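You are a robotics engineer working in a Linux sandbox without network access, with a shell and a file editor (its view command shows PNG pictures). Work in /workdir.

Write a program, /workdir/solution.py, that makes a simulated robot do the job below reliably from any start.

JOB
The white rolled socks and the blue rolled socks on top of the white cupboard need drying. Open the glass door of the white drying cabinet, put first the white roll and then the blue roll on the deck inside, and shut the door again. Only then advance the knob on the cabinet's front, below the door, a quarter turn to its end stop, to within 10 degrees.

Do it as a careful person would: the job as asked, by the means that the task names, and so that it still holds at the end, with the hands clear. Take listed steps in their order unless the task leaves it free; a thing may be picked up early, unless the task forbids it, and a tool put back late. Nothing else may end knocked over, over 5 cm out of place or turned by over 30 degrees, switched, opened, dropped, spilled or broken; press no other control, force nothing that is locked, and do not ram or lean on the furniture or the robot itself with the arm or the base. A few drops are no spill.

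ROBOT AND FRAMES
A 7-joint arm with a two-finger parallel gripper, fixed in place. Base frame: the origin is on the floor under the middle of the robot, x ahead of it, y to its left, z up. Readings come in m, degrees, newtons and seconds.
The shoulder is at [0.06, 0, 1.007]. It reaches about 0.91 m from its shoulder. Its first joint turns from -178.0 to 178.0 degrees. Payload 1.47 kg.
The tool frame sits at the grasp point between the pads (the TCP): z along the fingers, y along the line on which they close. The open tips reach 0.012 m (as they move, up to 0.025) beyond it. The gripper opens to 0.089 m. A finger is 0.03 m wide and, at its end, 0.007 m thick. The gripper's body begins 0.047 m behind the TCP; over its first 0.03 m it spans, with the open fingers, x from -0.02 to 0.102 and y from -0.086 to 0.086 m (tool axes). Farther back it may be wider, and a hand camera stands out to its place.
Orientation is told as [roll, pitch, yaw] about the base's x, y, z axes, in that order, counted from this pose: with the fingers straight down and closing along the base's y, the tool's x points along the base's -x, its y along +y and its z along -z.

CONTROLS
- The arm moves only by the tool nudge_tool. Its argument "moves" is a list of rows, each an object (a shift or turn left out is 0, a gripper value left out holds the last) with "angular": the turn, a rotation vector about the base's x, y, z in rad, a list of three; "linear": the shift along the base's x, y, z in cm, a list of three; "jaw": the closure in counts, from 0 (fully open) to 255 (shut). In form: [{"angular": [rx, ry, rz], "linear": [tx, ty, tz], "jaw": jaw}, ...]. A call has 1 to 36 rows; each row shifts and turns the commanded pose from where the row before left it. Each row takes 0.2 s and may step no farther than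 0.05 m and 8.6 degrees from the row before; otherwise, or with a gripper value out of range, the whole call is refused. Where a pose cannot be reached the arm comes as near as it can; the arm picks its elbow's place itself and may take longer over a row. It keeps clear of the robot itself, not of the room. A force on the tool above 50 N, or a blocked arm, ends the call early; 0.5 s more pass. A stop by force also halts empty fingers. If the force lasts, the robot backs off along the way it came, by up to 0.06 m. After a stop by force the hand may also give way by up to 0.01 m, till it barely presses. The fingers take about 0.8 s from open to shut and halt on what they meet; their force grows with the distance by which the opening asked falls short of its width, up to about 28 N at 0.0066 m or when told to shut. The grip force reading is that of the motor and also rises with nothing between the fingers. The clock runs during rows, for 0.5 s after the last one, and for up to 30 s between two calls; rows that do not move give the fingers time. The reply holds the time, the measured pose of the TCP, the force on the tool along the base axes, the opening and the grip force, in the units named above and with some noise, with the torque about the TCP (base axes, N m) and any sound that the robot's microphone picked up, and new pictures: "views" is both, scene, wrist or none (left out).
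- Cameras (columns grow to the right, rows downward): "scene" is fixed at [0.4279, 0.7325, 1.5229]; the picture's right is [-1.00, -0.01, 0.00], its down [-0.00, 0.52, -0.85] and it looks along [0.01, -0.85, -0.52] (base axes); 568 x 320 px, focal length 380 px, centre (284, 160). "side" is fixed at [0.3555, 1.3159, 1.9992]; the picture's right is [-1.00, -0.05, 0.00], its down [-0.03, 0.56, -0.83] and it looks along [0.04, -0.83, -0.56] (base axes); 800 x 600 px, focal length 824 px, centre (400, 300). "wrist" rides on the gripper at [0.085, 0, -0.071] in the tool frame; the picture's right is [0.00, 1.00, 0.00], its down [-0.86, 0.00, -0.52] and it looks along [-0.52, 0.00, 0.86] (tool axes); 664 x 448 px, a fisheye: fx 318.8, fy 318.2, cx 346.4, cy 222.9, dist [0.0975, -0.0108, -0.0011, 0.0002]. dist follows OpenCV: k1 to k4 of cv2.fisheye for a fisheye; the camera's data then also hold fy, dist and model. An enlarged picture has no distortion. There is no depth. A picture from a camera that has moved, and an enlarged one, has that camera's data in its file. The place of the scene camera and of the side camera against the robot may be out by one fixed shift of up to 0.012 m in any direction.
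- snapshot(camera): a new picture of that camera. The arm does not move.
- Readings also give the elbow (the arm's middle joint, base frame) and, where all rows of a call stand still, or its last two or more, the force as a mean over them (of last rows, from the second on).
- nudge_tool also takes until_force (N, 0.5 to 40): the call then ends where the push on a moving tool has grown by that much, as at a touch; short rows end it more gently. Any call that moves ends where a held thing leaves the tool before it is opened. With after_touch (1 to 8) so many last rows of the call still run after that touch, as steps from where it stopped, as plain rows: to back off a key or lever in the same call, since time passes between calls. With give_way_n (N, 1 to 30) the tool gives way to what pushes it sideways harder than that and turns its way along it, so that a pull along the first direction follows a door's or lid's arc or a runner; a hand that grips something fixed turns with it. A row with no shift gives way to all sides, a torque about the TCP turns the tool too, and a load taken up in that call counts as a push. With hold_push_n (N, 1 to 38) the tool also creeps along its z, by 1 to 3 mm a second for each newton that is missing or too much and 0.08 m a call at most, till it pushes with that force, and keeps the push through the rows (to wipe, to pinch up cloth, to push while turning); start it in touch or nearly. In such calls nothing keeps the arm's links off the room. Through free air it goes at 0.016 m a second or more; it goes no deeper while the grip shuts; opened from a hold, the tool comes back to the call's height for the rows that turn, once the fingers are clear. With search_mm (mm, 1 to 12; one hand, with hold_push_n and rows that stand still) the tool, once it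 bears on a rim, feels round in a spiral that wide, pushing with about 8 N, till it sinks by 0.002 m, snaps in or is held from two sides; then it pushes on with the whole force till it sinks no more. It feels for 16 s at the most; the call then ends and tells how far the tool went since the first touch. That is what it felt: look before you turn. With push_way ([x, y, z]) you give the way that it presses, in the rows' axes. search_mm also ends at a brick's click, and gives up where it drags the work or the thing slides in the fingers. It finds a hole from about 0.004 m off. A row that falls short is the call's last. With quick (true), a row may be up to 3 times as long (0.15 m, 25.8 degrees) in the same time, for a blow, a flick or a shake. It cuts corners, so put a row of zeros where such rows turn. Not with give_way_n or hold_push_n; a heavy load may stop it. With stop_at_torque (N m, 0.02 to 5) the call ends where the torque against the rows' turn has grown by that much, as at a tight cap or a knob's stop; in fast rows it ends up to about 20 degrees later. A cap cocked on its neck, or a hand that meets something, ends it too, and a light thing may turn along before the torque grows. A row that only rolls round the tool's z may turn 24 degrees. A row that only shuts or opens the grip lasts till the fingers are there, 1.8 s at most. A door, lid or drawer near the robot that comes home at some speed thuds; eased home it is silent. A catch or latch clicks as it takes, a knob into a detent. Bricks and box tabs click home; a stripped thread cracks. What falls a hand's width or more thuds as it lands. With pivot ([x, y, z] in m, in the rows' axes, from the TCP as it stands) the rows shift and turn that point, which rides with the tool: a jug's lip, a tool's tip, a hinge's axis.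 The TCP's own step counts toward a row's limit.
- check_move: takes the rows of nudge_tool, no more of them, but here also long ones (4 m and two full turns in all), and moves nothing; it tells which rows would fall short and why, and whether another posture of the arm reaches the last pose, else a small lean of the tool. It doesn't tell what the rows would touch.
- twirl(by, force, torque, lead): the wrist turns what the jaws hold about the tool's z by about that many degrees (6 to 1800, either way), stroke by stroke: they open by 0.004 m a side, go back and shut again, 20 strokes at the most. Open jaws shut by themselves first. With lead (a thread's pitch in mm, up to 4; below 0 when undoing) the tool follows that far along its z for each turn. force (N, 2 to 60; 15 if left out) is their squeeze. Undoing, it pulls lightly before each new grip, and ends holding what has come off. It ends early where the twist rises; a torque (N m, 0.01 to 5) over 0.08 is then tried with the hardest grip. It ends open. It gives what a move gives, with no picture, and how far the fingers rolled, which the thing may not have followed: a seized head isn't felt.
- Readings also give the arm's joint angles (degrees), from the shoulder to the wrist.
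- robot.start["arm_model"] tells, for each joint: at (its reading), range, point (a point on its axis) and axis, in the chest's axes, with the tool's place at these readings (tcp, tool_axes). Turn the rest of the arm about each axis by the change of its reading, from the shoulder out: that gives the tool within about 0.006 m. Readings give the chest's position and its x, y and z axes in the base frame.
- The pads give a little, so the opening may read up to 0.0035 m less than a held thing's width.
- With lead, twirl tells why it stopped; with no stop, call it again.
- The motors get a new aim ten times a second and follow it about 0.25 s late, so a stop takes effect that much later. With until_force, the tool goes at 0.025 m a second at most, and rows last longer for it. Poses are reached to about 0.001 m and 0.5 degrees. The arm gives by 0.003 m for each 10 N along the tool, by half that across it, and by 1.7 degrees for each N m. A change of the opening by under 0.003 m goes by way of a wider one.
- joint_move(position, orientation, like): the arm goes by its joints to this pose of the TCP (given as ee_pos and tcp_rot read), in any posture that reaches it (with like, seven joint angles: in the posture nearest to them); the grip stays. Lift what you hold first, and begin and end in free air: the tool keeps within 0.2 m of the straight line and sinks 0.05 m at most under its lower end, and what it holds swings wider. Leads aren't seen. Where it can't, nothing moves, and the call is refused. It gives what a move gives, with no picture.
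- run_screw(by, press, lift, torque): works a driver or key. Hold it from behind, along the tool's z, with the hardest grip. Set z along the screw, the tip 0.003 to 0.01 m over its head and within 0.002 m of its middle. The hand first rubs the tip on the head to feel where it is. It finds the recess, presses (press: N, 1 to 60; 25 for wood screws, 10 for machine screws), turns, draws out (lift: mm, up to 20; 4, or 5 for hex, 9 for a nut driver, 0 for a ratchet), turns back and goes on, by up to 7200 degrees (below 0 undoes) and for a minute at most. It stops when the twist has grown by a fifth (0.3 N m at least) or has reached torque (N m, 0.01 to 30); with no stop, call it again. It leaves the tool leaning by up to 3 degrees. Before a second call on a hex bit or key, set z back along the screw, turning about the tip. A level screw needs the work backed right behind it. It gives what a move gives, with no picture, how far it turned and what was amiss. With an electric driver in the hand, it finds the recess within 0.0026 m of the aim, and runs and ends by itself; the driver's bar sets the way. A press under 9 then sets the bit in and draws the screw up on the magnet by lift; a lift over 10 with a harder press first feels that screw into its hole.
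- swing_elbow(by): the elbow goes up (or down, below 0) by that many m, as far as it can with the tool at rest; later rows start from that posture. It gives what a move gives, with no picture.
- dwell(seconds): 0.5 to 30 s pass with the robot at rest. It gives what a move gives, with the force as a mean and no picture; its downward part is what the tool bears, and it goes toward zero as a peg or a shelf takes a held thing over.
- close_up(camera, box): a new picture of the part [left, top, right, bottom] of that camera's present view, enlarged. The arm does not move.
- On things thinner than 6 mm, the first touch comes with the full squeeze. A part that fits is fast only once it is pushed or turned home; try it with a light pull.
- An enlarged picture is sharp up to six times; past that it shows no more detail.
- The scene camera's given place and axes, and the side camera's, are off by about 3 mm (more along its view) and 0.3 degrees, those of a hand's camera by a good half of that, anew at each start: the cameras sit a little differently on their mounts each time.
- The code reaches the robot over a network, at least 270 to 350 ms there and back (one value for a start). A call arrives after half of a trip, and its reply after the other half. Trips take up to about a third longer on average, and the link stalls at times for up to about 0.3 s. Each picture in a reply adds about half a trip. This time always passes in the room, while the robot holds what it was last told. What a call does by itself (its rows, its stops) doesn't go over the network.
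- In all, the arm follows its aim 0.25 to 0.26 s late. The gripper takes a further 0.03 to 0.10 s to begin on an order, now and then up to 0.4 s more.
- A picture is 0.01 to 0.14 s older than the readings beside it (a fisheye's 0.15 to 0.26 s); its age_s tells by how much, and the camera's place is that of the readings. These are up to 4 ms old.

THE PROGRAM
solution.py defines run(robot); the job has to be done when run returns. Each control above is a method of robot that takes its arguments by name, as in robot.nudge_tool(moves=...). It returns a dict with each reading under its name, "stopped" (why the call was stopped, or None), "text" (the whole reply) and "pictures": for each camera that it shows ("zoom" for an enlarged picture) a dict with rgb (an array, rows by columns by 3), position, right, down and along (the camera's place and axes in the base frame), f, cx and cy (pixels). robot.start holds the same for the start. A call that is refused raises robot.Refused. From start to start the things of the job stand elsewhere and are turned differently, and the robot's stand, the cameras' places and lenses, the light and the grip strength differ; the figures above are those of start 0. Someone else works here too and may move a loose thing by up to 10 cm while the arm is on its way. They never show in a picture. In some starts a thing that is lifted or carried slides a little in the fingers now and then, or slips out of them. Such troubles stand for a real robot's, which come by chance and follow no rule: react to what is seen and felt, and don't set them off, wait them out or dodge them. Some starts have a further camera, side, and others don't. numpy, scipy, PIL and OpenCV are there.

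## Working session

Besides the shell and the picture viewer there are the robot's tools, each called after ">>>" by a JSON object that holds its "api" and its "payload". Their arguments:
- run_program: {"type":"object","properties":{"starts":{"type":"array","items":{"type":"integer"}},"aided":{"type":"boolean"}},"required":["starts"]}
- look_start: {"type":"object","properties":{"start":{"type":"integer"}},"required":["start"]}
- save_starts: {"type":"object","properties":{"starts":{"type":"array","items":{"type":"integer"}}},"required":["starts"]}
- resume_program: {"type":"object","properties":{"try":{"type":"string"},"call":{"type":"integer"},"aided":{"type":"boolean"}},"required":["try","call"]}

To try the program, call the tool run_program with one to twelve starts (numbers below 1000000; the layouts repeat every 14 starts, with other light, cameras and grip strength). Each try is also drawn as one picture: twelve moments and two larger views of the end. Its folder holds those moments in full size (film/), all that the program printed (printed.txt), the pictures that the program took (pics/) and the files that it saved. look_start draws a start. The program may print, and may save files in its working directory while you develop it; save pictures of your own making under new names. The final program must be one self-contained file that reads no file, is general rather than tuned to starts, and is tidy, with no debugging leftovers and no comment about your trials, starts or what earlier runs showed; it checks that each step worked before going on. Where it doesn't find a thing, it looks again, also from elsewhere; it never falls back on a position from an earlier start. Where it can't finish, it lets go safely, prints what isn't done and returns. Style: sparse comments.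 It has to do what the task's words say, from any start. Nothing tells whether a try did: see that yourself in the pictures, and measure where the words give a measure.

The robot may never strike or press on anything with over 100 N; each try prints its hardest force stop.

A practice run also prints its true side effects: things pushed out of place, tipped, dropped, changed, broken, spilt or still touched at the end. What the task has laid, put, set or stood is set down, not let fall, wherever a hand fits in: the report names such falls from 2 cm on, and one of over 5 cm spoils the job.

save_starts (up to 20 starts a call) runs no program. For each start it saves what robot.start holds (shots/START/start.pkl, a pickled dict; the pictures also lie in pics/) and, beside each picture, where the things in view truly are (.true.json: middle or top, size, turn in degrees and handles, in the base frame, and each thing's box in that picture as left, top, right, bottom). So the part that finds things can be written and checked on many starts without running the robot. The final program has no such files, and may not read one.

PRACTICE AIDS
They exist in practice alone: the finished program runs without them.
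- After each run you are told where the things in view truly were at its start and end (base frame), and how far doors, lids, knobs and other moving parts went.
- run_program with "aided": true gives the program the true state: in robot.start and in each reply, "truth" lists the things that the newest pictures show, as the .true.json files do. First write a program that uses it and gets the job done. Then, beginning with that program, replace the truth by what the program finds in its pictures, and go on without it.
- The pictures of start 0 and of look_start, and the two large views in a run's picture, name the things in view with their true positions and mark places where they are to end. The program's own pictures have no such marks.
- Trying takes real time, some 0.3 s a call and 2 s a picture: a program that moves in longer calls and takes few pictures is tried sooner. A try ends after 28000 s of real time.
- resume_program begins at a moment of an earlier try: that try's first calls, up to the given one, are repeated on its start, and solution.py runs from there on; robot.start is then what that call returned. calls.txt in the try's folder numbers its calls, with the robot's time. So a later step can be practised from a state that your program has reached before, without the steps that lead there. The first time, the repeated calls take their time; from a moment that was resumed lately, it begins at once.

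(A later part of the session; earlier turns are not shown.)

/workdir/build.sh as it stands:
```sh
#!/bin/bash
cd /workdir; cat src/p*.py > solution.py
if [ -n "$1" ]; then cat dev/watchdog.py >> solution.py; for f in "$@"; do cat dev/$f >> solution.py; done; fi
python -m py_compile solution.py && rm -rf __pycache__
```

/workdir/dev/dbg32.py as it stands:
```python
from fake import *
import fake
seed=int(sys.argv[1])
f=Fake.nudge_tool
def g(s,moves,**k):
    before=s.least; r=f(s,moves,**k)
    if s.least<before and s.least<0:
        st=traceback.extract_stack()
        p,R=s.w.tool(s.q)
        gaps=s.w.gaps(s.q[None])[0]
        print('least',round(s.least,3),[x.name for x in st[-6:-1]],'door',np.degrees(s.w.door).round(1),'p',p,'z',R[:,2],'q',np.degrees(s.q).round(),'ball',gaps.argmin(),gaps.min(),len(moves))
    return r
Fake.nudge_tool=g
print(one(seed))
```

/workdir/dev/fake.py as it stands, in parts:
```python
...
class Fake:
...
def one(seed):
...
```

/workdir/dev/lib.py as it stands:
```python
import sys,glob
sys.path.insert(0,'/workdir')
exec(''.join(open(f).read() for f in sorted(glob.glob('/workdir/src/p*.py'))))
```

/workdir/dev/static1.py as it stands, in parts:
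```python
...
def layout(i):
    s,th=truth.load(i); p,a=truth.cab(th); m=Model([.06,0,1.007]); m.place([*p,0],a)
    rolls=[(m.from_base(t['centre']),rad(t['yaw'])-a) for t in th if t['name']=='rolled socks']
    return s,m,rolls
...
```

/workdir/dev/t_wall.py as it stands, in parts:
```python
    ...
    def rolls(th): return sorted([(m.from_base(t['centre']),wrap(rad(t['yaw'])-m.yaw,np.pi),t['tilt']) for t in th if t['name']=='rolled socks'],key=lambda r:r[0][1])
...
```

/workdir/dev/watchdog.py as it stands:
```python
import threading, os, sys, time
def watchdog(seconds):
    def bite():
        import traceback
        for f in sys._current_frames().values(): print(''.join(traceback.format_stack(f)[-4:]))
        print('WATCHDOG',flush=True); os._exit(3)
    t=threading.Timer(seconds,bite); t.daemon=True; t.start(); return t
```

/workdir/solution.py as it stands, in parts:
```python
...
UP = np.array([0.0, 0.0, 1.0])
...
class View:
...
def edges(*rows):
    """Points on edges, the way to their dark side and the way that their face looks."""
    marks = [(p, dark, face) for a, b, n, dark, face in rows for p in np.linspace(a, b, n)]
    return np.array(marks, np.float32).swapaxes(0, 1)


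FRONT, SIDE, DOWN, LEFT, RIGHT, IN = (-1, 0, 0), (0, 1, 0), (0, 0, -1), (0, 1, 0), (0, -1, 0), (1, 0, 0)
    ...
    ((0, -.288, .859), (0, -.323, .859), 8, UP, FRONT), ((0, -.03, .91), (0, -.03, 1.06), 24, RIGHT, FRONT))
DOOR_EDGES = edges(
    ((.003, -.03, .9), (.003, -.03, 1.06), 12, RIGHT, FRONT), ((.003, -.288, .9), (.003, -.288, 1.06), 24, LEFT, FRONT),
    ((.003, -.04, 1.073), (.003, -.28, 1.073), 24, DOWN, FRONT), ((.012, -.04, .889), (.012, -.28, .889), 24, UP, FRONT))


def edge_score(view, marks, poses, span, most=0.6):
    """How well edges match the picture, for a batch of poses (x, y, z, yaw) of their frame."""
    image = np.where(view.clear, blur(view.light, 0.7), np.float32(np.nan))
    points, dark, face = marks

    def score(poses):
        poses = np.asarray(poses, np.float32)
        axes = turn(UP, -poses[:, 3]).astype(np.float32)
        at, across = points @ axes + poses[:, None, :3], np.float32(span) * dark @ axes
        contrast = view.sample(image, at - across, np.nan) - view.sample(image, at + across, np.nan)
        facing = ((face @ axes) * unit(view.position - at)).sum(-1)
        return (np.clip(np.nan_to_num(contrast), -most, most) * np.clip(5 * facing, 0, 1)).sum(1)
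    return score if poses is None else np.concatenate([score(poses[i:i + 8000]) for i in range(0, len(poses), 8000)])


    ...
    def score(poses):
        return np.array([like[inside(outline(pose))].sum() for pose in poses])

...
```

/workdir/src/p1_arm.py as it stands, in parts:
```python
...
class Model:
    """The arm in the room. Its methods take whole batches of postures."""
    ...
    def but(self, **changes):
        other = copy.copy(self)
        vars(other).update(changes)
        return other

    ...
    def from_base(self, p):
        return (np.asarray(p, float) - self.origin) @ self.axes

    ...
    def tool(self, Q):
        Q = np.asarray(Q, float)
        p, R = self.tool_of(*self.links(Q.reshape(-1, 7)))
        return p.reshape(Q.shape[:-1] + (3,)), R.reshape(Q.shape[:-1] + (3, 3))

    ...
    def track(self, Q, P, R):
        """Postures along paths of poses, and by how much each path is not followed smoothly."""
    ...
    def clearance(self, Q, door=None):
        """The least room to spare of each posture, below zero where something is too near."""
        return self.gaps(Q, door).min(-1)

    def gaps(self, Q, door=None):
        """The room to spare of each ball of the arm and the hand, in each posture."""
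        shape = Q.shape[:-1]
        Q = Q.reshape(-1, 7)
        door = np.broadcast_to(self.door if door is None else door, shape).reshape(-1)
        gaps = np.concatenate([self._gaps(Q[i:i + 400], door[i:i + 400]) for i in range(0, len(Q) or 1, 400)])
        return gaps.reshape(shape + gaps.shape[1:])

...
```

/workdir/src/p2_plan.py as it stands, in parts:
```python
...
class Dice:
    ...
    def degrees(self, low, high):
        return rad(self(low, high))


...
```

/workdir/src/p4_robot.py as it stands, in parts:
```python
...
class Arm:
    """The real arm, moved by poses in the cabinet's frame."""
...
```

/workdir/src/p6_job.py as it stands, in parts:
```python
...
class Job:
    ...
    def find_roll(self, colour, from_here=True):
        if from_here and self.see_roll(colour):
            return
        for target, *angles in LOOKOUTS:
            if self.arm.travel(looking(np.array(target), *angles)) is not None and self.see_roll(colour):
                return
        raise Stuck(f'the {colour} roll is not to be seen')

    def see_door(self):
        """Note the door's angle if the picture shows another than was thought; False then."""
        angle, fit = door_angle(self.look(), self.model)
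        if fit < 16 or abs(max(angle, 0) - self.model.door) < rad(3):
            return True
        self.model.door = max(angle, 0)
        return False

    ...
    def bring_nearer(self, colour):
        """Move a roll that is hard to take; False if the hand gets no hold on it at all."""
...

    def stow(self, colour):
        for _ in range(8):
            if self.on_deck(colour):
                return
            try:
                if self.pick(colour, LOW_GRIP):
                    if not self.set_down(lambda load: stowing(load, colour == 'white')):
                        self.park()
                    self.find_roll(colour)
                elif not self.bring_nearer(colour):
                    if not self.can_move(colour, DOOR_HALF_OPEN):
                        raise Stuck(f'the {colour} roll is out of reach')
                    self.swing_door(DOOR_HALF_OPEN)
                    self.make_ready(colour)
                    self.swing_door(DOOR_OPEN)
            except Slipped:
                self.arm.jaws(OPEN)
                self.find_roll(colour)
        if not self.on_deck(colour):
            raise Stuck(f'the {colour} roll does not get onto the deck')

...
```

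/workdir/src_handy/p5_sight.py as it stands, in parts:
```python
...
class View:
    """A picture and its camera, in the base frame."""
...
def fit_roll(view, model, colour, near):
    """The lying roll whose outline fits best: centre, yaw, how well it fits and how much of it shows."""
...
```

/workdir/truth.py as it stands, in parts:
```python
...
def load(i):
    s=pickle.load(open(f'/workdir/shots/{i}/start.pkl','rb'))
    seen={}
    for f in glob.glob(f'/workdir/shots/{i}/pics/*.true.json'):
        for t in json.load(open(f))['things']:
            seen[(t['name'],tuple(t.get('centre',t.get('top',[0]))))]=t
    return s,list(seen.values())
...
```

```bash
cd /workdir/dev; OMP_NUM_THREADS=1 OPENBLAS_NUM_THREADS=1 timeout 200 python dbg32.py 1413
```

```text
{'seed': 1413, 'ok': False, 'desc': '[-0.701  0.208] 45 [0.106 0.301] 77 [0.217 0.155] 15', 'text': "least -0.022 ['run_', '<lambda>', 'stow', 'set_down', 'move'] door 106.0 p [-0.04  -0.224  0.926] z [ 0.777 -0.213 -0.592] q [ 18.  44.  -7.  79.  77.  17. -79.] ball 17 0.03946456146240235 9\nBoth rolls are on the deck, the door is shut and the knob is at its end stop.", 't': 322.1999999999935, 'cpu': 21.919030384, 'least': np.float64(-0.021836036294698713), 'where': '[ 0.058 -0.224  0.923]', 'n': 2, 'len': np.float64(3.32767518943667), 'void': np.float64(1.371723622342539), 'top': np.float64(1.4000212703254058), 'noroute': 0, 'noway': 0, 'plans': 12}
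```

```bash
cd /workdir/dev; cat > dbg33.py <<'EOF'
from fake import *
seed=int(sys.argv[1]); c0=Model.clearance
def cl(m,Q,door=None):
    r=c0(m,Q,door)
    if sys._getframe(1).f_code.co_name=='nudge_tool' and r[0]<-.003:
        g=m.gaps(Q)[0]; print('ball',g.argmin(),len(g),g.min().round(3),'p',m.tool(Q[0])[0],'q',np.degrees(Q[0]).round(),'width',m.width,'load',m.load,'rolls',m.rolls,'door',np.degrees(m.door),file=sys.stderr)
    return r
Model.clearance=cl
one(seed)
EOF
OMP_NUM_THREADS=1 OPENBLAS_NUM_THREADS=1 timeout 200 python dbg33.py 1413 2>&1 | cut -c1-330 | head -20
```

```text
ball 15 61 -0.022 p [ 0.058 -0.224  0.923] q [ 22.  68. -19.  42.  61.  26. -48.] width 0.07797599999999999 load None rolls {'blue': (array([0.217, 0.155, 0.83 ]), np.float64(-2.8797932657906435))} door 105.99999999999234
ball 15 61 -0.011 p [ 0.042 -0.224  0.923] q [ 23.  62. -17.  52.  64.  23. -55.] width 0.07797599999999999 load None rolls {'blue': (array([0.217, 0.155, 0.83 ]), np.float64(-2.8797932657906435))} door 105.99999999999234
```

```bash
cd /workdir/dev; cat > dbg34.py <<'EOF'
from fake import *
seed=int(sys.argv[1]); f=Fake.nudge_tool
def g(s,moves,**k):
    st=[x.name for x in traceback.extract_stack()]
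    if 'set_down' in st and 'travel' not in st and 'jaw' not in moves[0] and len(s.carry)<2:
        w=s.w; p,R=w.tool(s.q); q=s.q.copy(); print('call',k,len(moves),file=sys.stderr)
        r=f(s,moves,**k)
        gg=w.but(rolls={}).gaps(s.q[None])[0]
        print('   end p',w.tool(s.q)[0],'q',np.degrees(s.q).round(),gg.argmin(),gg.min().round(3),r['stopped'],file=sys.stderr); return r
    return f(s,moves,**k)
Fake.nudge_tool=g
cd=Arm.can_do
def can(s,way,during):
    r=cd(s,way,during)
    if during.load is not None:
        path,fault=during.track(s.q[None],way.P,way.R); print('plan',r,fault,during.clearance(path)[0],np.degrees(path[0,-1]).round(),way.P[0,-1],file=sys.stderr)
    return r
Arm.can_do=can
one(seed)
EOF
OMP_NUM_THREADS=1 OPENBLAS_NUM_THREADS=1 timeout 200 python dbg34.py 1413 2>&1 | cut -c1-330 | head -20
```

```text
plan True [0.] [0.027 0.025 0.02  0.01  0.004 0.004 0.001 0.001 0.002] [ 16.  80.  -9.  22.  39.  28. -33.] [ 0.075 -0.224  0.911]
call {'until_force': 5} 9
   end p [ 0.075 -0.224  0.911] q [ 16.  81.  -9.  22.  38.  29. -33.] 15 0.003 None
call {'until_force': 3} 11
   end p [ 0.074 -0.224  0.897] q [ 16.  82.  -6.  22.  35.  27. -33.] 53 0.005 force
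call {} 9
   end p [-0.04  -0.224  0.926] q [ 18.  44.  -7.  79.  77.  17. -79.] 17 0.039 None
plan True [0.] [0.043 0.037 0.032 0.028 0.015 0.005 0.002 0.004 0.003] [  20.   55.   -8.   68.  111.   38. -110.] [ 0.049 -0.135  0.91 ]
call {'until_force': 5} 9
   end p [ 0.049 -0.135  0.91 ] q [  20.   55.   -8.   68.  111.   38. -110.] 16 0.008 None
call {'until_force': 3} 11
   end p [ 0.049 -0.135  0.891] q [  19.   56.   -8.   67.  112.   39. -112.] 53 -0.0 force
```

```bash
cd /workdir; python - <<'EOF'
p='src/p6_job.py'; s=open(p).read()
s=s.replace('''    def see_door(self):
''','''    def has_moved(self, colour):
        before, _ = self.model.rolls[colour]
        self.find_roll(colour)
        return np.linalg.norm(self.model.rolls[colour][0] - before) > 0.015

    def see_door(self):
''')
s=s.replace("                elif not self.bring_nearer(colour):\n","                elif not (self.bring_nearer(colour) or self.has_moved(colour)):\n")
s=s.replace("""    def stow(self, colour):
        for _ in range(8):""","""    def stow(self, colour):
        for _ in range(10):""")
open(p,'w').write(s)
EOF
./build.sh; wc -l solution.py; awk 'length>120{print FILENAME": "FNR": "length}' solution.py; python - <<'EOF'
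import ast,re,collections
s=open('/workdir/solution.py').read(); t=ast.parse(s)
names=set()
for n in ast.walk(t):
    if isinstance(n,(ast.FunctionDef,ast.ClassDef)): names.add(n.name)
    if isinstance(n,ast.Name) and isinstance(n.ctx,ast.Store): names.add(n.id)
    if isinstance(n,ast.alias): names.add((n.asname or n.name))
print([n for n in names if len(re.findall(r'\b'+n+r'\b',s))<2])
for f in ast.walk(t):
    if isinstance(f,ast.FunctionDef):
        st={n.id for n in ast.walk(f) if isinstance(n,ast.Name) and isinstance(n.ctx,ast.Store)}|{a.arg for a in f.args.args}
        ld={n.id for n in ast.walk(f) if isinstance(n,ast.Name) and isinstance(n.ctx,ast.Load)}
        if st-ld-{'_','self'}: print(f.name,st-ld-{'_','self'})
EOF
grep -n '#' solution.py; grep -n -B3 -A3 '^# -----' solution.py | head -70; grep -n 'truth\|open(\|start[0-9]' solution.py
```

```text
1384 solution.py
solution.py: 889: 121
['__call__', '__getitem__']
18:# The furniture's build, in the cabinet's frame.
69:# ---------------------------------------------------------------- the arm and the room
76:LINK_BALLS = np.array([  # link, centre in its frame, radius
288:# ---------------------------------------------------------------- planning
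434:    # A part that is too near already has to work its way out.
441:        # Carry by a short, low way, and over the furniture where that can be.
474:# ---------------------------------------------------------------- the ways to do each step
550:        # The roll's axis has to run through the pads for a good stretch, and the open hand must miss it.
702:# ---------------------------------------------------------------- moving the real arm
809:# ---------------------------------------------------------------- pictures
954:    # White knit differs from white paint by its fine pattern, which runs two ways at once.
1038:# ---------------------------------------------------------------- the job
1053:    # -------- looking
1143:    # -------- the door
1176:    # -------- the rolls
1229:            # It touched too soon or not at all, so it hangs otherwise than was thought.
1326:    # -------- the knob
1336:            # The knob is shallow, so the finger tips first feel for the panel behind it.
66-    return (angle + period / 2) % period - period / 2
67-
68-
69:# ---------------------------------------------------------------- the arm and the room
70-
71-JOINT_OFFSETS = np.array([[0, 0, 0], [0, 0, 0], [0, 0, .293], [.0525, 0, 0], [-.0775, 0, .3425],
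72-                          [0, 0, 0], [-.076, 0, .097]])
--
285-            gaps[:, far] = np.minimum(gaps[:, far], apart)
286-        return gaps[:, link > 0]
287-
288:# ---------------------------------------------------------------- planning
289-
290-RNG = np.random.default_rng(7)
291-CHOICES = 10
--
471-    return (P[i], R[i], ways[[i]]) if done else None
472-
473-
474:# ---------------------------------------------------------------- the ways to do each step
475-
476-def looking(target, distance, azimuth, down):
477-    """Poses from which the hand camera sees the target above the finger tips."""
--
699-
700-
701-
702:# ---------------------------------------------------------------- moving the real arm
703-
704-class Arm:
705-    """The real arm, moved by poses in the cabinet's frame."""
--
806-                return found[2]
807-        return None
808-
809:# ---------------------------------------------------------------- pictures
810-
811-def blur(image, sigma):
812-    return cv2.GaussianBlur(image, (0, 0), sigma)
--
1035-    return wrap(np.arctan2(ways[1, 1], ways[0, 1]) - np.pi / 4, np.pi) + np.pi / 4
1036-
1037-
1038:# ---------------------------------------------------------------- the job
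1039-
1040-FRONT_LOOK = np.array([0, -.17, .93]), (.3, .42)
1041-LOOKOUTS = [((.07, .2, .83), (.32, .42), (-40, 40), (50, 85)), ((.2, .15, .83), (.3, .5), (-60, 10), (35, 70)),
```

```bash
cd /workdir; python - <<'EOF'
import glob
for i,p in enumerate(sorted(glob.glob('src/p*.py'))):
    s=open(p).read().strip('\n')+'\n'
    s=s.replace('''    return score if poses is None else np.concatenate([score(poses[i:i + 8000]) for i in range(0, len(poses), 8000)])
''','''    if poses is None:
        return score
    return np.concatenate([score(poses[i:i + 8000]) for i in range(0, len(poses), 8000)])
''')
    s=s.replace('''DOOR_EDGES = edges(
    ((.003, -.03, .9), (.003, -.03, 1.06), 12, RIGHT, FRONT), ((.003, -.288, .9), (.003, -.288, 1.06), 24, LEFT, FRONT),
    ((.003, -.04, 1.073), (.003, -.28, 1.073), 24, DOWN, FRONT), ((.012, -.04, .889), (.012, -.28, .889), 24, UP, FRONT))
''','''DOOR_EDGES = edges(
    ((.003, -.03, .9), (.003, -.03, 1.06), 12, RIGHT, FRONT),
    ((.003, -.288, .9), (.003, -.288, 1.06), 24, LEFT, FRONT),
    ((.003, -.04, 1.073), (.003, -.28, 1.073), 24, DOWN, FRONT),
    ((.012, -.04, .889), (.012, -.28, .889), 24, UP, FRONT))
''')
    s=s.replace('''    """How well edges match the picture, for a batch of poses (x, y, z, yaw) of their frame."""''','''    """How well edges match the picture at poses (x, y, z, yaw) of their frame; with no poses, that function."""''')
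    open(p,'w').write(('\n\n' if i else '')+s)
EOF
./build.sh; awk 'length>120{print FILENAME": "FNR": "length}' solution.py; cp -r src src_024; sed -n 1040,1075p solution.py
```

```text
    return wrap(np.arctan2(ways[1, 1], ways[0, 1]) - np.pi / 4, np.pi) + np.pi / 4


# ---------------------------------------------------------------- the job

FRONT_LOOK = np.array([0, -.17, .93]), (.3, .42)
LOOKOUTS = [((.07, .2, .83), (.32, .42), (-40, 40), (50, 85)), ((.2, .15, .83), (.3, .5), (-60, 10), (35, 70)),
            ((.1, -.17, .89), (.22, .35), (-35, 20), (15, 40)), ((.08, .42, .83), (.3, .42), (-10, 70), (45, 85)),
            ((.03, .15, .83), (.25, .35), (-90, 0), (55, 88)), ((.18, -.17, 1.13), (.3, .5), (-60, 10), (25, 70))]
LOW_GRIP, STEEP_GRIP, TIP_GRIP = ((18, 40), 24, .016), ((18, 85), 45, .011), ((12, 35), 24, .004)
RELEASE_WIDTH = 0.078


class Job:
    def __init__(self, robot):
        self.robot, self.arm = robot, Arm(robot)
        self.model, self.held = self.arm.model, None

    # -------- looking

    def hand_view(self, picture):
        p, R = self.arm.pose()
        return View(picture, hand_parts(self.model.to_base(p), self.model.axes @ R, self.model.width))

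    def look(self):
        return self.hand_view(self.robot.snapshot(camera='wrist')['pictures']['wrist'])

    def look_closer(self, view, place, radius):
        place, size = self.model.to_base(place), np.array(view.light.shape[::-1])
        half = np.clip(radius * view.pixels_per_m(place), 38, size[1] / 2 - 4)
        middle = np.clip(view.project(place), half, size - half)
        box = [int(x) for x in (*(middle - half), *(middle + half))]
        return self.hand_view(self.robot.close_up(camera='wrist', box=box)['pictures']['zoom'])

    def glances(self):
        """Growing sets of views of the room: the hand rises and turns its camera round."""
```

>>> {"api": "run_program", "payload": {"starts": [200,201,202,203,204,205,206,207,208,209,210,211]}}

```text
start 200: the program ran to its end; ended at 435 s after 142 calls; force stops 0; side effects: none; picture: runs/024_start200/film.png
truly, at the start (base frame, m): shoe dryer door middle [0.582, 0.501, 0.985], turned to 0.0 degrees (shut 0.0, open 110.0); rolled socks middle [0.3, 0.501, 0.83], turned -22.0 degrees; shoe dryer top [0.57, 0.678, 0.864], turned 0.0 degrees; rolled socks middle [0.324, 0.655, 0.83], turned -127.0 degrees; shoe dryer knob middle [0.643, 0.486, 0.829], turned to 0.0 degrees (shut 0.0, open 90.0)
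truly, at the end (base frame, m): shoe dryer door middle [0.582, 0.501, 0.985], turned to 0.0 degrees (shut 0.0, open 110.0); rolled socks middle [0.654, 0.594, 0.894], turned 70.0 degrees; shoe dryer top [0.57, 0.678, 0.864], turned 0.0 degrees; rolled socks middle [0.533, 0.578, 0.895], turned -87.0 degrees; shoe dryer knob middle [0.643, 0.486, 0.829], turned to 90.0 degrees (shut 0.0, open 90.0)
truly, parts that move: shoe dryer door turns from 0 (shut) to 110 (open) degrees: 0 at the start, 0 to 105.8 on the way, 0 at the end; shoe dryer knob turns from 0 (shut) to 90 (open) degrees: 0 at the start, 0 to 90 on the way, 90 at the end; top right shoe care cupboard drawer slides from 0 (shut) to 348 (open) mm: 0 at the start, 0 to 0 on the way, 0 at the end; shoe care cupboard door turns from 0 (shut) to 108 (open) degrees: 0 at the start, 0 to 0 on the way, 0 at the end; shoe dryer fan turns from 0 (shut) to 360 (open) degrees: -0 at the start, -0 to -0 on the way, -0 at the end; dampness needle turns from 0 (shut) to 64 (open) degrees: -0 at the start, -0 to -0 on the way, -0 at the end
Both rolls are on the deck, the door is shut and the knob is at its end stop.

start 201: the program ran to its end; ended at 432 s after 147 calls; force stops 0; side effects: none; picture: runs/024_start201/film.png
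truly, at the start (base frame, m): shoe dryer door middle [0.601, -0.382, 0.985], turned to 0.0 degrees (shut 0.0, open 110.0); rolled socks middle [0.697, -0.133, 0.83], turned -1.0 degrees; rolled socks middle [0.613, 0.036, 0.83], turned -98.0 degrees; shoe dryer knob middle [0.586, -0.443, 0.829], turned to 0.0 degrees (shut 0.0, open 90.0)
truly, at the end (base frame, m): shoe dryer door middle [0.601, -0.382, 0.985], turned to 0.0 degrees (shut 0.0, open 110.0); rolled socks middle [0.696, -0.437, 0.894], turned -7.0 degrees; rolled socks middle [0.701, -0.349, 0.894], turned -7.0 degrees; shoe dryer knob middle [0.586, -0.443, 0.829], turned to 90.0 degrees (shut 0.0, open 90.0); brown polish lid middle [0.615, 0.271, 0.819], turned -90.0 degrees; brown shoe polish tin middle [0.615, 0.271, 0.81], turned -90.0 degrees; neutral polish lid middle [0.623, 0.363, 0.819], turned -90.0 degrees; nail brush middle [0.72, 0.32, 0.817], turned -96.0 degrees
truly, parts that move: shoe dryer door turns from 0 (shut) to 110 (open) degrees: 0 at the start, 0 to 105.4 on the way, 0 at the end; shoe dryer knob turns from 0 (shut) to 90 (open) degrees: 0 at the start, 0 to 90 on the way, 90 at the end; top right shoe care cupboard drawer slides from 0 (shut) to 348 (open) mm: 0 at the start, 0 to 0 on the way, 0 at the end; shoe dryer fan turns from 0 (shut) to 360 (open) degrees: -0 at the start, -0 to -0 on the way, -0 at the end; shoe care cupboard door turns from 0 (shut) to 108 (open) degrees: 0 at the start, 0 to 0 on the way, 0 at the end; top left shoe care cupboard drawer slides from 0 (shut) to 348 (open) mm: 0 at the start, 0 to 0 on the way, 0 at the end; dampness needle turns from 0 (shut) to 64 (open) degrees: -0 at the start, -0 to -0 on the way, -0 at the end
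Both rolls are on the deck, the door is shut and the knob is at its end stop.

start 202: the program ran to its end; ended at 440 s after 151 calls; force stops 0; side effects: none; picture: runs/024_start202/film.png
truly, at the start (base frame, m): shoe dryer door middle [0.836, 0.225, 0.985], turned to 0.0 degrees (shut 0.0, open 110.0); rolled socks middle [0.776, 0.544, 0.83], turned 95.0 degrees; shoe dryer top [0.953, 0.359, 0.864], turned -45.0 degrees; rolled socks middle [0.501, 0.551, 0.83], turned -41.0 degrees; shoe dryer knob middle [0.869, 0.172, 0.829], turned to 0.0 degrees (shut 0.0, open 90.0)
truly, at the end (base frame, m): shoe dryer door middle [0.836, 0.225, 0.985], turned to 0.0 degrees (shut 0.0, open 110.0); rolled socks middle [0.913, 0.268, 0.894], turned 69.0 degrees; shoe dryer top [0.953, 0.359, 0.864], turned -45.0 degrees; rolled socks middle [0.842, 0.339, 0.894], turned 53.0 degrees; shoe dryer knob middle [0.869, 0.172, 0.829], turned to 90.0 degrees (shut 0.0, open 90.0)
truly, parts that move: shoe dryer door turns from 0 (shut) to 110 (open) degrees: 0 at the start, 0 to 106.9 on the way, 0 at the end; shoe dryer knob turns from 0 (shut) to 90 (open) degrees: 0 at the start, 0 to 90 on the way, 90 at the end; shoe dryer fan turns from 0 (shut) to 360 (open) degrees: -0 at the start, -0 to -0 on the way, 0 at the end; top right shoe care cupboard drawer slides from 0 (shut) to 348 (open) mm: 0 at the start, 0 to 0 on the way, 0 at the end; shoe care cupboard door turns from 0 (shut) to 108 (open) degrees: 0 at the start, 0 to 0 on the way, 0 at the end; top left shoe care cupboard drawer slides from 0 (shut) to 348 (open) mm: 0 at the start, 0 to 0 on the way, 0 at the end; dampness needle turns from 0 (shut) to 64 (open) degrees: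 -0 at the start, -0 to -0 on the way, -0 at the end
Both rolls are on the deck, the door is shut and the knob is at its end stop.

start 203: the program ran to its end; ended at 374 s after 134 calls; force stops 0; side effects: none; picture: runs/024_start203/film.png
truly, at the start (base frame, m): shoe dryer door middle [0.532, 0.451, 0.985], turned to 0.0 degrees (shut 0.0, open 110.0); rolled socks middle [0.122, 0.611, 0.83], turned 87.0 degrees; shoe dryer top [0.52, 0.628, 0.864], turned 0.0 degrees; rolled socks middle [0.019, 0.555, 0.83], turned -10.0 degrees; shoe dryer knob middle [0.593, 0.436, 0.829], turned to 0.0 degrees (shut 0.0, open 90.0)
truly, at the end (base frame, m): shoe dryer door middle [0.532, 0.451, 0.985], turned to 0.0 degrees (shut 0.0, open 110.0); rolled socks middle [0.57, 0.551, 0.894], turned 76.0 degrees; shoe dryer top [0.52, 0.628, 0.864], turned 0.0 degrees; rolled socks middle [0.457, 0.53, 0.894], turned -76.0 degrees; shoe dryer knob middle [0.593, 0.436, 0.829], turned to 90.0 degrees (shut 0.0, open 90.0)
truly, parts that move: shoe dryer door turns from 0 (shut) to 110 (open) degrees: 0 at the start, 0 to 106.6 on the way, 0 at the end; shoe dryer knob turns from 0 (shut) to 90 (open) degrees: 0 at the start, 0 to 90 on the way, 90 at the end; top right shoe care cupboard drawer slides from 0 (shut) to 348 (open) mm: 0 at the start, 0 to 0 on the way, 0 at the end; top left shoe care cupboard drawer slides from 0 (shut) to 348 (open) mm: 0 at the start, 0 to 0 on the way, 0 at the end; shoe dryer fan turns from 0 (shut) to 360 (open) degrees: 0 at the start, 0 to 0 on the way, 0 at the end; dampness needle turns from 0 (shut) to 64 (open) degrees: -0 at the start, -0 to -0 on the way, -0 at the end
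Both rolls are on the deck, the door is shut and the knob is at its end stop.

start 204: the program ran to its end; ended at 382 s after 136 calls; force stops 0; side effects: none; picture: runs/024_start204/film.png
truly, at the start (base frame, m): shoe dryer door middle [0.651, -0.432, 0.985], turned to 0.0 degrees (shut 0.0, open 110.0); rolled socks middle [0.799, -0.141, 0.83], turned 161.0 degrees; shoe dryer top [0.828, -0.42, 0.864], turned -90.0 degrees; rolled socks middle [0.679, -0.012, 0.83], turned -161.0 degrees; shoe dryer knob middle [0.636, -0.493, 0.829], turned to 0.0 degrees (shut 0.0, open 90.0)
truly, at the end (base frame, m): shoe dryer door middle [0.65, -0.432, 0.985], turned to 0.0 degrees (shut 0.0, open 110.0); rolled socks middle [0.73, -0.491, 0.894], turned 156.0 degrees; shoe dryer top [0.828, -0.42, 0.864], turned -90.0 degrees; rolled socks middle [0.739, -0.362, 0.894], turned -166.0 degrees; shoe dryer knob middle [0.636, -0.493, 0.829], turned to 90.0 degrees (shut 0.0, open 90.0)
truly, parts that move: shoe dryer door turns from 0 (shut) to 110 (open) degrees: 0 at the start, 0 to 105.4 on the way, 0 at the end; shoe dryer knob turns from 0 (shut) to 90 (open) degrees: 0 at the start, 0 to 90 on the way, 90 at the end; shoe dryer fan turns from 0 (shut) to 360 (open) degrees: -0 at the start, -0 to -0 on the way, -0 at the end; top right shoe care cupboard drawer slides from 0 (shut) to 348 (open) mm: 0 at the start, 0 to 0 on the way, 0 at the end; shoe care cupboard door turns from 0 (shut) to 108 (open) degrees: 0 at the start, 0 to 0 on the way, 0 at the end; dampness needle turns from 0 (shut) to 64 (open) degrees: -0 at the start, -0 to -0 on the way, -0 at the end; top left shoe care cupboard drawer slides from 0 (shut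) to 348 (open) mm: 0 at the start, 0 to 0 on the way, 0 at the end
Both rolls are on the deck, the door is shut and the knob is at its end stop.

start 205: the program ran to its end; ended at 420 s after 153 calls; force stops 0; side effects: none; picture: runs/024_start205/film.png
truly, at the start (base frame, m): shoe dryer door middle [0.836, 0.225, 0.985], turned to 0.0 degrees (shut 0.0, open 110.0); rolled socks middle [0.59, 0.547, 0.83], turned -82.0 degrees; rolled socks middle [0.732, 0.623, 0.83], turned -138.0 degrees; shoe dryer knob middle [0.869, 0.172, 0.829], turned to 0.0 degrees (shut 0.0, open 90.0)
truly, at the end (base frame, m): shoe dryer door middle [0.836, 0.225, 0.985], turned to 0.0 degrees (shut 0.0, open 110.0); rolled socks middle [0.934, 0.252, 0.894], turned -155.0 degrees; shoe dryer top [0.953, 0.36, 0.864], turned -45.0 degrees; rolled socks middle [0.852, 0.337, 0.894], turned -117.0 degrees; shoe dryer knob middle [0.869, 0.172, 0.829], turned to 90.0 degrees (shut 0.0, open 90.0)
truly, parts that move: shoe dryer door turns from 0 (shut) to 110 (open) degrees: 0 at the start, 0 to 106.7 on the way, 0 at the end; shoe dryer knob turns from 0 (shut) to 90 (open) degrees: 0 at the start, 0 to 90 on the way, 90 at the end; top left shoe care cupboard drawer slides from 0 (shut) to 348 (open) mm: 0 at the start, 0 to 0 on the way, 0 at the end; shoe care cupboard door turns from 0 (shut) to 108 (open) degrees: 0 at the start, 0 to 0 on the way, 0 at the end; top right shoe care cupboard drawer slides from 0 (shut) to 348 (open) mm: 0 at the start, 0 to 0 on the way, 0 at the end; shoe dryer fan turns from 0 (shut) to 360 (open) degrees: -0 at the start, -0 to -0 on the way, -0 at the end; dampness needle turns from 0 (shut) to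 64 (open) degrees: -0 at the start, -0 to -0 on the way, -0 at the end
Both rolls are on the deck, the door is shut and the knob is at its end stop.

start 206: the program ran to its end; ended at 287 s after 101 calls; force stops 0; side effects: none; picture: runs/024_start206/film.png
truly, at the start (base frame, m): shoe dryer door middle [0.836, 0.225, 0.985], turned to 0.0 degrees (shut 0.0, open 110.0); rolled socks middle [0.498, 0.567, 0.83], turned -75.0 degrees; shoe dryer top [0.953, 0.36, 0.864], turned -45.0 degrees; rolled socks middle [0.716, 0.635, 0.83], turned 79.0 degrees; shoe dryer knob middle [0.869, 0.172, 0.829], turned to 0.0 degrees (shut 0.0, open 90.0)
truly, at the end (base frame, m): shoe dryer door middle [0.546, 0.256, 0.985], turned to 106.1 degrees (shut 0.0, open 110.0); rolled socks middle [0.919, 0.267, 0.894], turned -135.0 degrees; shoe dryer top [0.953, 0.36, 0.864], turned -45.0 degrees; rolled socks middle [0.725, 0.673, 0.83], turned 82.0 degrees; shoe dryer knob middle [0.869, 0.172, 0.829], turned to 0.0 degrees (shut 0.0, open 90.0)
truly, parts that move: shoe dryer door turns from 0 (shut) to 110 (open) degrees: 0 at the start, 0 to 106.1 on the way, 106.1 at the end; shoe dryer knob turns from 0 (shut) to 90 (open) degrees: 0 at the start, 0 to 0 on the way, 0 at the end; top right shoe care cupboard drawer slides from 0 (shut) to 348 (open) mm: 0 at the start, 0 to 0 on the way, 0 at the end; shoe care cupboard door turns from 0 (shut) to 108 (open) degrees: 0 at the start, 0 to 0 on the way, 0 at the end; top left shoe care cupboard drawer slides from 0 (shut) to 348 (open) mm: 0 at the start, 0 to 0 on the way, 0 at the end; shoe dryer fan turns from 0 (shut) to 360 (open) degrees: -0 at the start, -0 to -0 on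 the way, -0 at the end
Stopped: the blue roll is out of reach. Not done: put the blue roll on the deck; shut the door; turn the knob.

start 207: the program ran to its end; ended at 385 s after 136 calls; force stops 0; side effects: none; picture: runs/024_start207/film.png
truly, at the start (base frame, m): shoe dryer door middle [0.601, -0.432, 0.985], turned to 0.0 degrees (shut 0.0, open 110.0); rolled socks middle [0.629, 0.091, 0.83], turned 3.0 degrees; shoe dryer top [0.778, -0.42, 0.864], turned -90.0 degrees; rolled socks middle [0.628, -0.07, 0.83], turned -26.0 degrees; shoe dryer knob middle [0.586, -0.493, 0.829], turned to 0.0 degrees (shut 0.0, open 90.0)
truly, at the end (base frame, m): shoe dryer door middle [0.601, -0.432, 0.985], turned to 0.0 degrees (shut 0.0, open 110.0); rolled socks middle [0.689, -0.49, 0.894], turned -20.0 degrees; shoe dryer top [0.778, -0.42, 0.864], turned -90.0 degrees; rolled socks middle [0.689, -0.358, 0.895], turned 15.0 degrees; shoe dryer knob middle [0.586, -0.493, 0.829], turned to 90.0 degrees (shut 0.0, open 90.0)
truly, parts that move: shoe dryer door turns from 0 (shut) to 110 (open) degrees: 0 at the start, 0 to 106.3 on the way, 0 at the end; shoe dryer knob turns from 0 (shut) to 90 (open) degrees: 0 at the start, 0 to 90 on the way, 90 at the end; top right shoe care cupboard drawer slides from 0 (shut) to 348 (open) mm: 0 at the start, 0 to 0 on the way, 0 at the end; top left shoe care cupboard drawer slides from 0 (shut) to 348 (open) mm: 0 at the start, 0 to 0 on the way, 0 at the end; shoe dryer fan turns from 0 (shut) to 360 (open) degrees: 0 at the start, 0 to 0 on the way, 0 at the end; dampness needle turns from 0 (shut) to 64 (open) degrees: -0 at the start, -0 to -0 on the way, -0 at the end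; shoe care cupboard door turns from 0 (shut) to 108 (open) degrees: 0 at the start, 0 to 0 on the way, 0 at the end
Both rolls are on the deck, the door is shut and the knob is at its end stop.

start 208: the program ran to its end; ended at 430 s after 144 calls; force stops 0; side effects: none; picture: runs/024_start208/film.png
truly, at the start (base frame, m): shoe dryer door middle [0.695, -0.128, 0.985], turned to 0.0 degrees (shut 0.0, open 110.0); rolled socks middle [0.439, 0.234, 0.83], turned 11.0 degrees; rolled socks middle [0.629, 0.147, 0.83], turned 50.0 degrees; shoe dryer knob middle [0.728, -0.181, 0.829], turned to 0.0 degrees (shut 0.0, open 90.0)
truly, at the end (base frame, m): shoe dryer door middle [0.695, -0.128, 0.985], turned to 0.0 degrees (shut 0.0, open 110.0); rolled socks middle [0.796, -0.076, 0.894], turned 40.0 degrees; rolled socks middle [0.705, -0.006, 0.895], turned 59.0 degrees; shoe dryer knob middle [0.728, -0.181, 0.829], turned to 90.0 degrees (shut 0.0, open 90.0)
truly, parts that move: shoe dryer door turns from 0 (shut) to 110 (open) degrees: 0 at the start, 0 to 106.2 on the way, 0 at the end; shoe dryer knob turns from 0 (shut) to 90 (open) degrees: 0 at the start, 0 to 90 on the way, 90 at the end; top right shoe care cupboard drawer slides from 0 (shut) to 348 (open) mm: 0 at the start, 0 to 0 on the way, 0 at the end; shoe dryer fan turns from 0 (shut) to 360 (open) degrees: -0 at the start, -0 to -0 on the way, 0 at the end; top left shoe care cupboard drawer slides from 0 (shut) to 348 (open) mm: 0 at the start, 0 to 0 on the way, 0 at the end; shoe care cupboard door turns from 0 (shut) to 108 (open) degrees: 0 at the start, 0 to 0 on the way, 0 at the end; dampness needle turns from 0 (shut) to 64 (open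) degrees: -0 at the start, -0 to -0 on the way, -0 at the end
Both rolls are on the deck, the door is shut and the knob is at its end stop.

start 209: the program ran to its end; ended at 446 s after 154 calls; force stops 0; side effects: none; picture: runs/024_start209/film.png
truly, at the start (base frame, m): shoe dryer door middle [0.836, 0.225, 0.985], turned to 0.0 degrees (shut 0.0, open 110.0); rolled socks middle [0.565, 0.637, 0.83], turned 122.0 degrees; rolled socks middle [0.747, 0.612, 0.83], turned -120.0 degrees; shoe dryer knob middle [0.869, 0.172, 0.829], turned to 0.0 degrees (shut 0.0, open 90.0)
truly, at the end (base frame, m): shoe dryer door middle [0.836, 0.225, 0.985], turned to 0.0 degrees (shut 0.0, open 110.0); rolled socks middle [0.938, 0.245, 0.894], turned 48.0 degrees; shoe dryer top [0.953, 0.359, 0.864], turned -45.0 degrees; rolled socks middle [0.871, 0.308, 0.894], turned -131.0 degrees; shoe dryer knob middle [0.869, 0.172, 0.829], turned to 90.0 degrees (shut 0.0, open 90.0)
truly, parts that move: shoe dryer door turns from 0 (shut) to 110 (open) degrees: 0 at the start, 0 to 106.6 on the way, 0 at the end; shoe dryer knob turns from 0 (shut) to 90 (open) degrees: 0 at the start, 0 to 90 on the way, 90 at the end; top right shoe care cupboard drawer slides from 0 (shut) to 348 (open) mm: 0 at the start, 0 to 0 on the way, 0 at the end; shoe dryer fan turns from 0 (shut) to 360 (open) degrees: -0 at the start, -0 to -0 on the way, 0 at the end; top left shoe care cupboard drawer slides from 0 (shut) to 348 (open) mm: 0 at the start, 0 to 0 on the way, 0 at the end; dampness needle turns from 0 (shut) to 64 (open) degrees: -0 at the start, -0 to -0 on the way, -0 at the end; shoe care cupboard door turns from 0 (shut) to 108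 (open) degrees: 0 at the start, 0 to 0 on the way, 0 at the end
Both rolls are on the deck, the door is shut and the knob is at its end stop.

start 210: the program ran to its end; ended at 391 s after 139 calls; force stops 0; side effects: none; picture: runs/024_start210/film.png
truly, at the start (base frame, m): shoe dryer door middle [0.601, -0.382, 0.985], turned to 0.0 degrees (shut 0.0, open 110.0); rolled socks middle [0.603, 0.128, 0.83], turned 43.0 degrees; rolled socks middle [0.657, -0.002, 0.83], turned -45.0 degrees; shoe dryer knob middle [0.586, -0.443, 0.829], turned to 0.0 degrees (shut 0.0, open 90.0)
truly, at the end (base frame, m): shoe dryer door middle [0.6, -0.382, 0.985], turned to 0.0 degrees (shut 0.0, open 110.0); rolled socks middle [0.7, -0.432, 0.894], turned -6.0 degrees; rolled socks middle [0.682, -0.334, 0.895], turned -1.0 degrees; shoe dryer knob middle [0.586, -0.443, 0.829], turned to 90.0 degrees (shut 0.0, open 90.0); brown polish lid middle [0.615, 0.271, 0.819], turned -90.0 degrees; neutral polish lid middle [0.623, 0.363, 0.819], turned -90.0 degrees; brown shoe polish tin middle [0.615, 0.271, 0.81], turned -90.0 degrees; neutral shoe polish tin middle [0.623, 0.363, 0.81], turned -90.0 degrees; black polish lid middle [0.615, 0.455, 0.819], turned -90.0 degrees; black shoe polish tin middle [0.615, 0.455, 0.81], turned -90.0 degrees
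truly, parts that move: shoe dryer door turns from 0 (shut) to 110 (open) degrees: 0 at the start, 0 to 106.3 on the way, 0 at the end; shoe dryer knob turns from 0 (shut) to 90 (open) degrees: 0 at the start, 0 to 90 on the way, 90 at the end; shoe dryer fan turns from 0 (shut) to 360 (open) degrees: -0 at the start, -0 to -0 on the way, 0 at the end; top right shoe care cupboard drawer slides from 0 (shut) to 348 (open) mm: 0 at the start, 0 to 0 on the way, 0 at the end; top left shoe care cupboard drawer slides from 0 (shut) to 348 (open) mm: 0 at the start, 0 to 0 on the way, 0 at the end; dampness needle turns from 0 (shut) to 64 (open) degrees: -0 at the start, -0 to -0 on the way, -0 at the end; shoe care cupboard door turns from 0 (shut) to 108 (open) degrees: 0 at the start, 0 to 0 on the way, 0 at the end
Both rolls are on the deck, the door is shut and the knob is at its end stop.

start 211: the program ran to its end; ended at 221 s after 79 calls; force stops 0; side effects: none; picture: runs/024_start211/film.png
truly, at the start (base frame, m): shoe dryer door middle [0.836, 0.296, 0.985], turned to 0.0 degrees (shut 0.0, open 110.0); rolled socks middle [0.576, 0.636, 0.83], turned 90.0 degrees; rolled socks middle [0.723, 0.772, 0.83], turned -140.0 degrees; shoe dryer knob middle [0.869, 0.243, 0.829], turned to 0.0 degrees (shut 0.0, open 90.0)
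truly, at the end (base frame, m): shoe dryer door middle [0.546, 0.327, 0.985], turned to 106.4 degrees (shut 0.0, open 110.0); rolled socks middle [0.919, 0.328, 0.894], turned 51.0 degrees; rolled socks middle [0.723, 0.772, 0.83], turned -140.0 degrees; shoe dryer knob middle [0.869, 0.243, 0.829], turned to 0.0 degrees (shut 0.0, open 90.0)
truly, parts that move: shoe dryer door turns from 0 (shut) to 110 (open) degrees: 0 at the start, 0 to 106.4 on the way, 106.4 at the end; shoe dryer knob turns from 0 (shut) to 90 (open) degrees: 0 at the start, 0 to 0 on the way, 0 at the end; shoe dryer fan turns from 0 (shut) to 360 (open) degrees: -0 at the start, -0 to -0 on the way, 0 at the end; top right shoe care cupboard drawer slides from 0 (shut) to 348 (open) mm: 0 at the start, 0 to 0 on the way, 0 at the end; top left shoe care cupboard drawer slides from 0 (shut) to 348 (open) mm: 0 at the start, 0 to 0 on the way, 0 at the end; shoe care cupboard door turns from 0 (shut) to 108 (open) degrees: 0 at the start, 0 to 0 on the way, 0 at the end; dampness needle turns from 0 (shut) to 64 (open) degrees: -0 at the start, -0 to -0 on the way, -0 at the end
Stopped: the blue roll is out of reach. Not done: put the blue roll on the deck; shut the door; turn the knob.
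```

View /workdir/runs/024_start206/film.png

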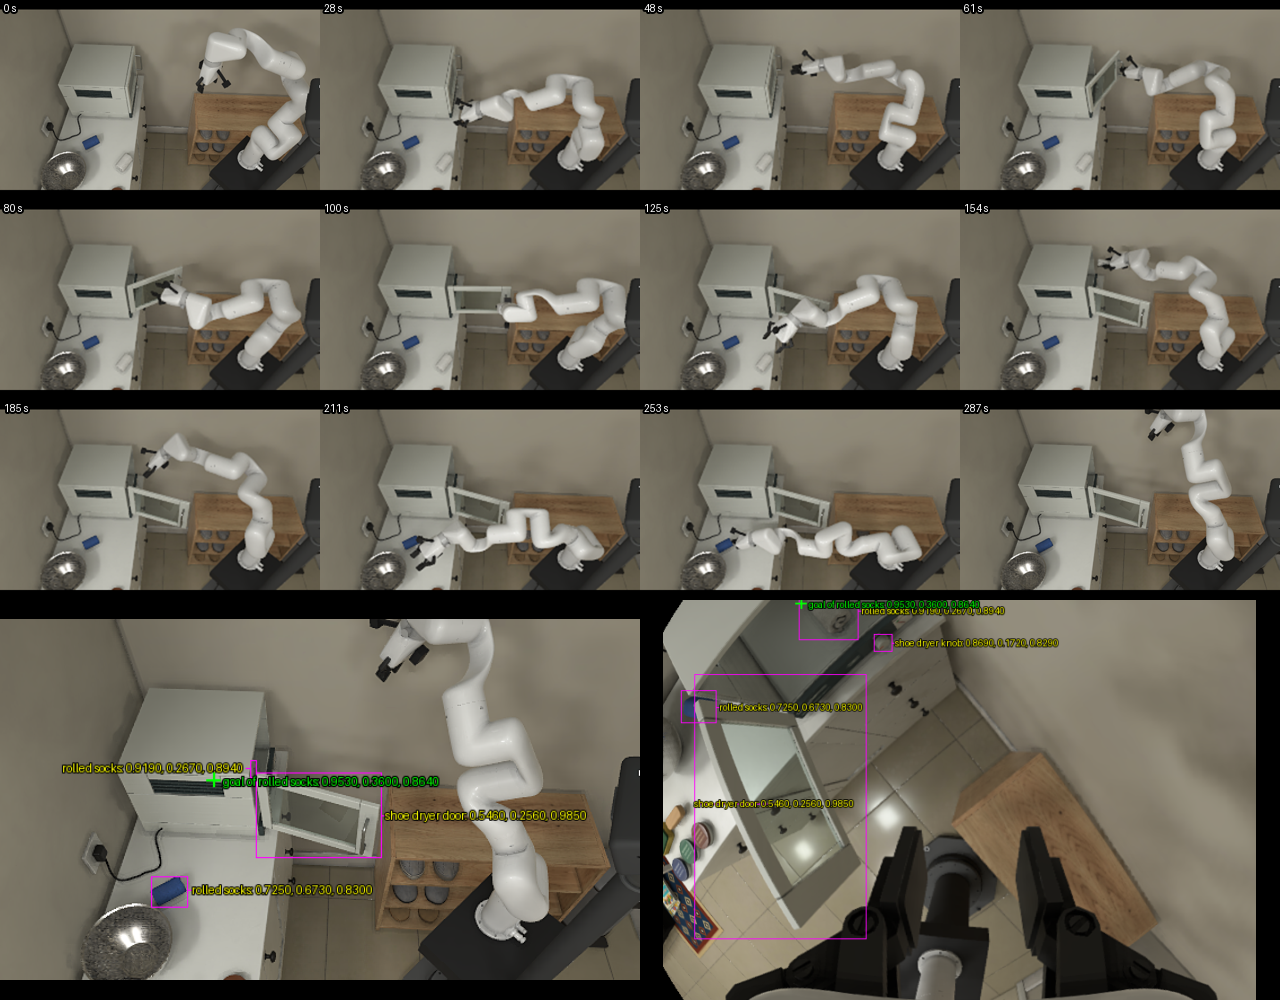

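```bash
cd /workdir; sed -n 58,101p runs/024_start206/calls.txt | paste -sd'|' ; ls runs/024_start206/pics/*.png | xargs -n1 basename | paste -sd' '; ls runs/024_start206; head -c 600 runs/024_start206/pics/$(ls runs/024_start206/pics | grep json | tail -1)
```

```text
58 165.6 s dwell|59 167.1 s nudge_tool|60 169.8 s nudge_tool|61 170.2 s snapshot|62 171.2 s close_up|63 172.8 s nudge_tool|64 185.2 s nudge_tool|65 189.7 s nudge_tool|66 196.5 s nudge_tool|67 201.5 s nudge_tool|68 206.2 s nudge_tool|69 211.1 s nudge_tool|70 214.6 s nudge_tool|71 214.9 s snapshot|72 215.5 s close_up|73 220.8 s nudge_tool|74 221.1 s snapshot|75 223.4 s nudge_tool|76 223.7 s snapshot|77 224.3 s close_up|78 225.6 s nudge_tool|79 226.9 s nudge_tool|80 228.9 s nudge_tool|81 234.8 s nudge_tool|82 239.7 s nudge_tool|83 241.7 s nudge_tool|84 245.5 s nudge_tool|85 249.1 s nudge_tool|86 252.8 s nudge_tool|87 254.5 s nudge_tool|88 256.4 s nudge_tool|89 256.7 s snapshot|90 257.3 s close_up|91 258.6 s nudge_tool|92 259.8 s nudge_tool|93 261.9 s nudge_tool|94 264.6 s nudge_tool|95 266.6 s nudge_tool|96 267.6 s snapshot|97 268.2 s close_up|98 271.1 s nudge_tool|99 277.4 s nudge_tool|100 282.3 s nudge_tool|101 286.7 s nudge_tool
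000_scene.png 000_side.png 000_wrist.png 007_wrist.png 011_wrist.png 012_zoom.png 013_wrist.png 014_zoom.png 022_wrist.png 035_wrist.png 043_wrist.png 055_wrist.png 063_wrist.png 064_zoom.png 067_wrist.png 082_wrist.png 083_zoom.png 096_wrist.png 097_zoom.png 099_wrist.png 102_wrist.png 103_zoom.png 117_wrist.png 118_zoom.png 125_wrist.png 126_zoom.png
calls.txt
film
film.png
pics
printed.txt
solution.py
{"position": [0.679, 0.6005, 1.0266], "right": [0.5634, -0.8262, 0.0016], "down": [-0.7683, -0.5246, -0.3667], "along": [0.3038, 0.2055, -0.9303], "f": 696.4, "cx": 462.7, "cy": 348.0, "age_s": 0.188}
```

```bash
cd /workdir; cat > /tmp/crop.py <<'EOF'
from PIL import Image,ImageDraw
import sys
d=sys.argv[1]; fs=sys.argv[2:]
W=Image.new('RGB',(664*3,448*((len(fs)+2)//3)))
for i,f in enumerate(fs):
    im=Image.open(f'{d}/pics/{f}.png').convert('RGB').resize((664,448)); ImageDraw.Draw(im).text((10,10),f,fill=(255,255,0)); W.paste(im,(664*(i%3),448*(i//3)))
W.resize((W.width*3//4,W.height*3//4)).save('/workdir/t.png')
EOF
python /tmp/crop.py runs/024_start206 013_wrist 096_wrist 099_wrist 102_wrist 117_wrist 125_wrist; cat > /tmp/fit206.py <<'EOF'
import sys,json; sys.path.insert(0,'/workdir/dev')
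from static1 import *
from PIL import Image
s,m,rolls=layout(10)
for f in '014_zoom 097_zoom 099_wrist 103_zoom 118_zoom 126_zoom'.split():
    j=json.load(open(f'/workdir/runs/024_start206/pics/{f}.json')); j['rgb']=np.array(Image.open(f'/workdir/runs/024_start206/pics/{f}.png').convert('RGB'))
    c,y,fit,sh=fit_roll(View(j),m,'blue',np.array([.22,.2,.8295])); print(f,c,round(np.degrees(y)),round(fit,2),round(sh,2),'dist',np.linalg.norm(c-m.shoulder).round(3),'cam',m.from_base(j['position']))
print(rolls, m.from_base([.725,.673,.83]))
EOF
cd dev; python /tmp/fit206.py
```

```text
014_zoom [0.216 0.189 0.83 ] 35 0.94 1.01 dist 0.935 cam [-0.056  0.207  1.123]
097_zoom [0.214 0.19  0.83 ] 34 0.96 1.02 dist 0.933 cam [0.102 0.174 1.012]
099_wrist [0.221 0.177 0.83 ] 51 0.98 1.03 dist 0.941 cam [0.16  0.18  0.938]
103_zoom [0.223 0.178 0.83 ] 50 0.95 1.02 dist 0.942 cam [0.1   0.174 1.011]
118_zoom [0.247 0.211 0.83 ] 36 0.97 1.02 dist 0.966 cam [0.16  0.194 1.027]
126_zoom [0.249 0.212 0.83 ] 37 0.94 1.01 dist 0.967 cam [0.16  0.194 1.027]
[(array([0.008, 0.298, 0.83 ]), np.float64(-2.0943951023931957)), (array([0.211, 0.192, 0.83 ]), np.float64(0.593411945678072))] [0.244 0.213 0.83 ]
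```

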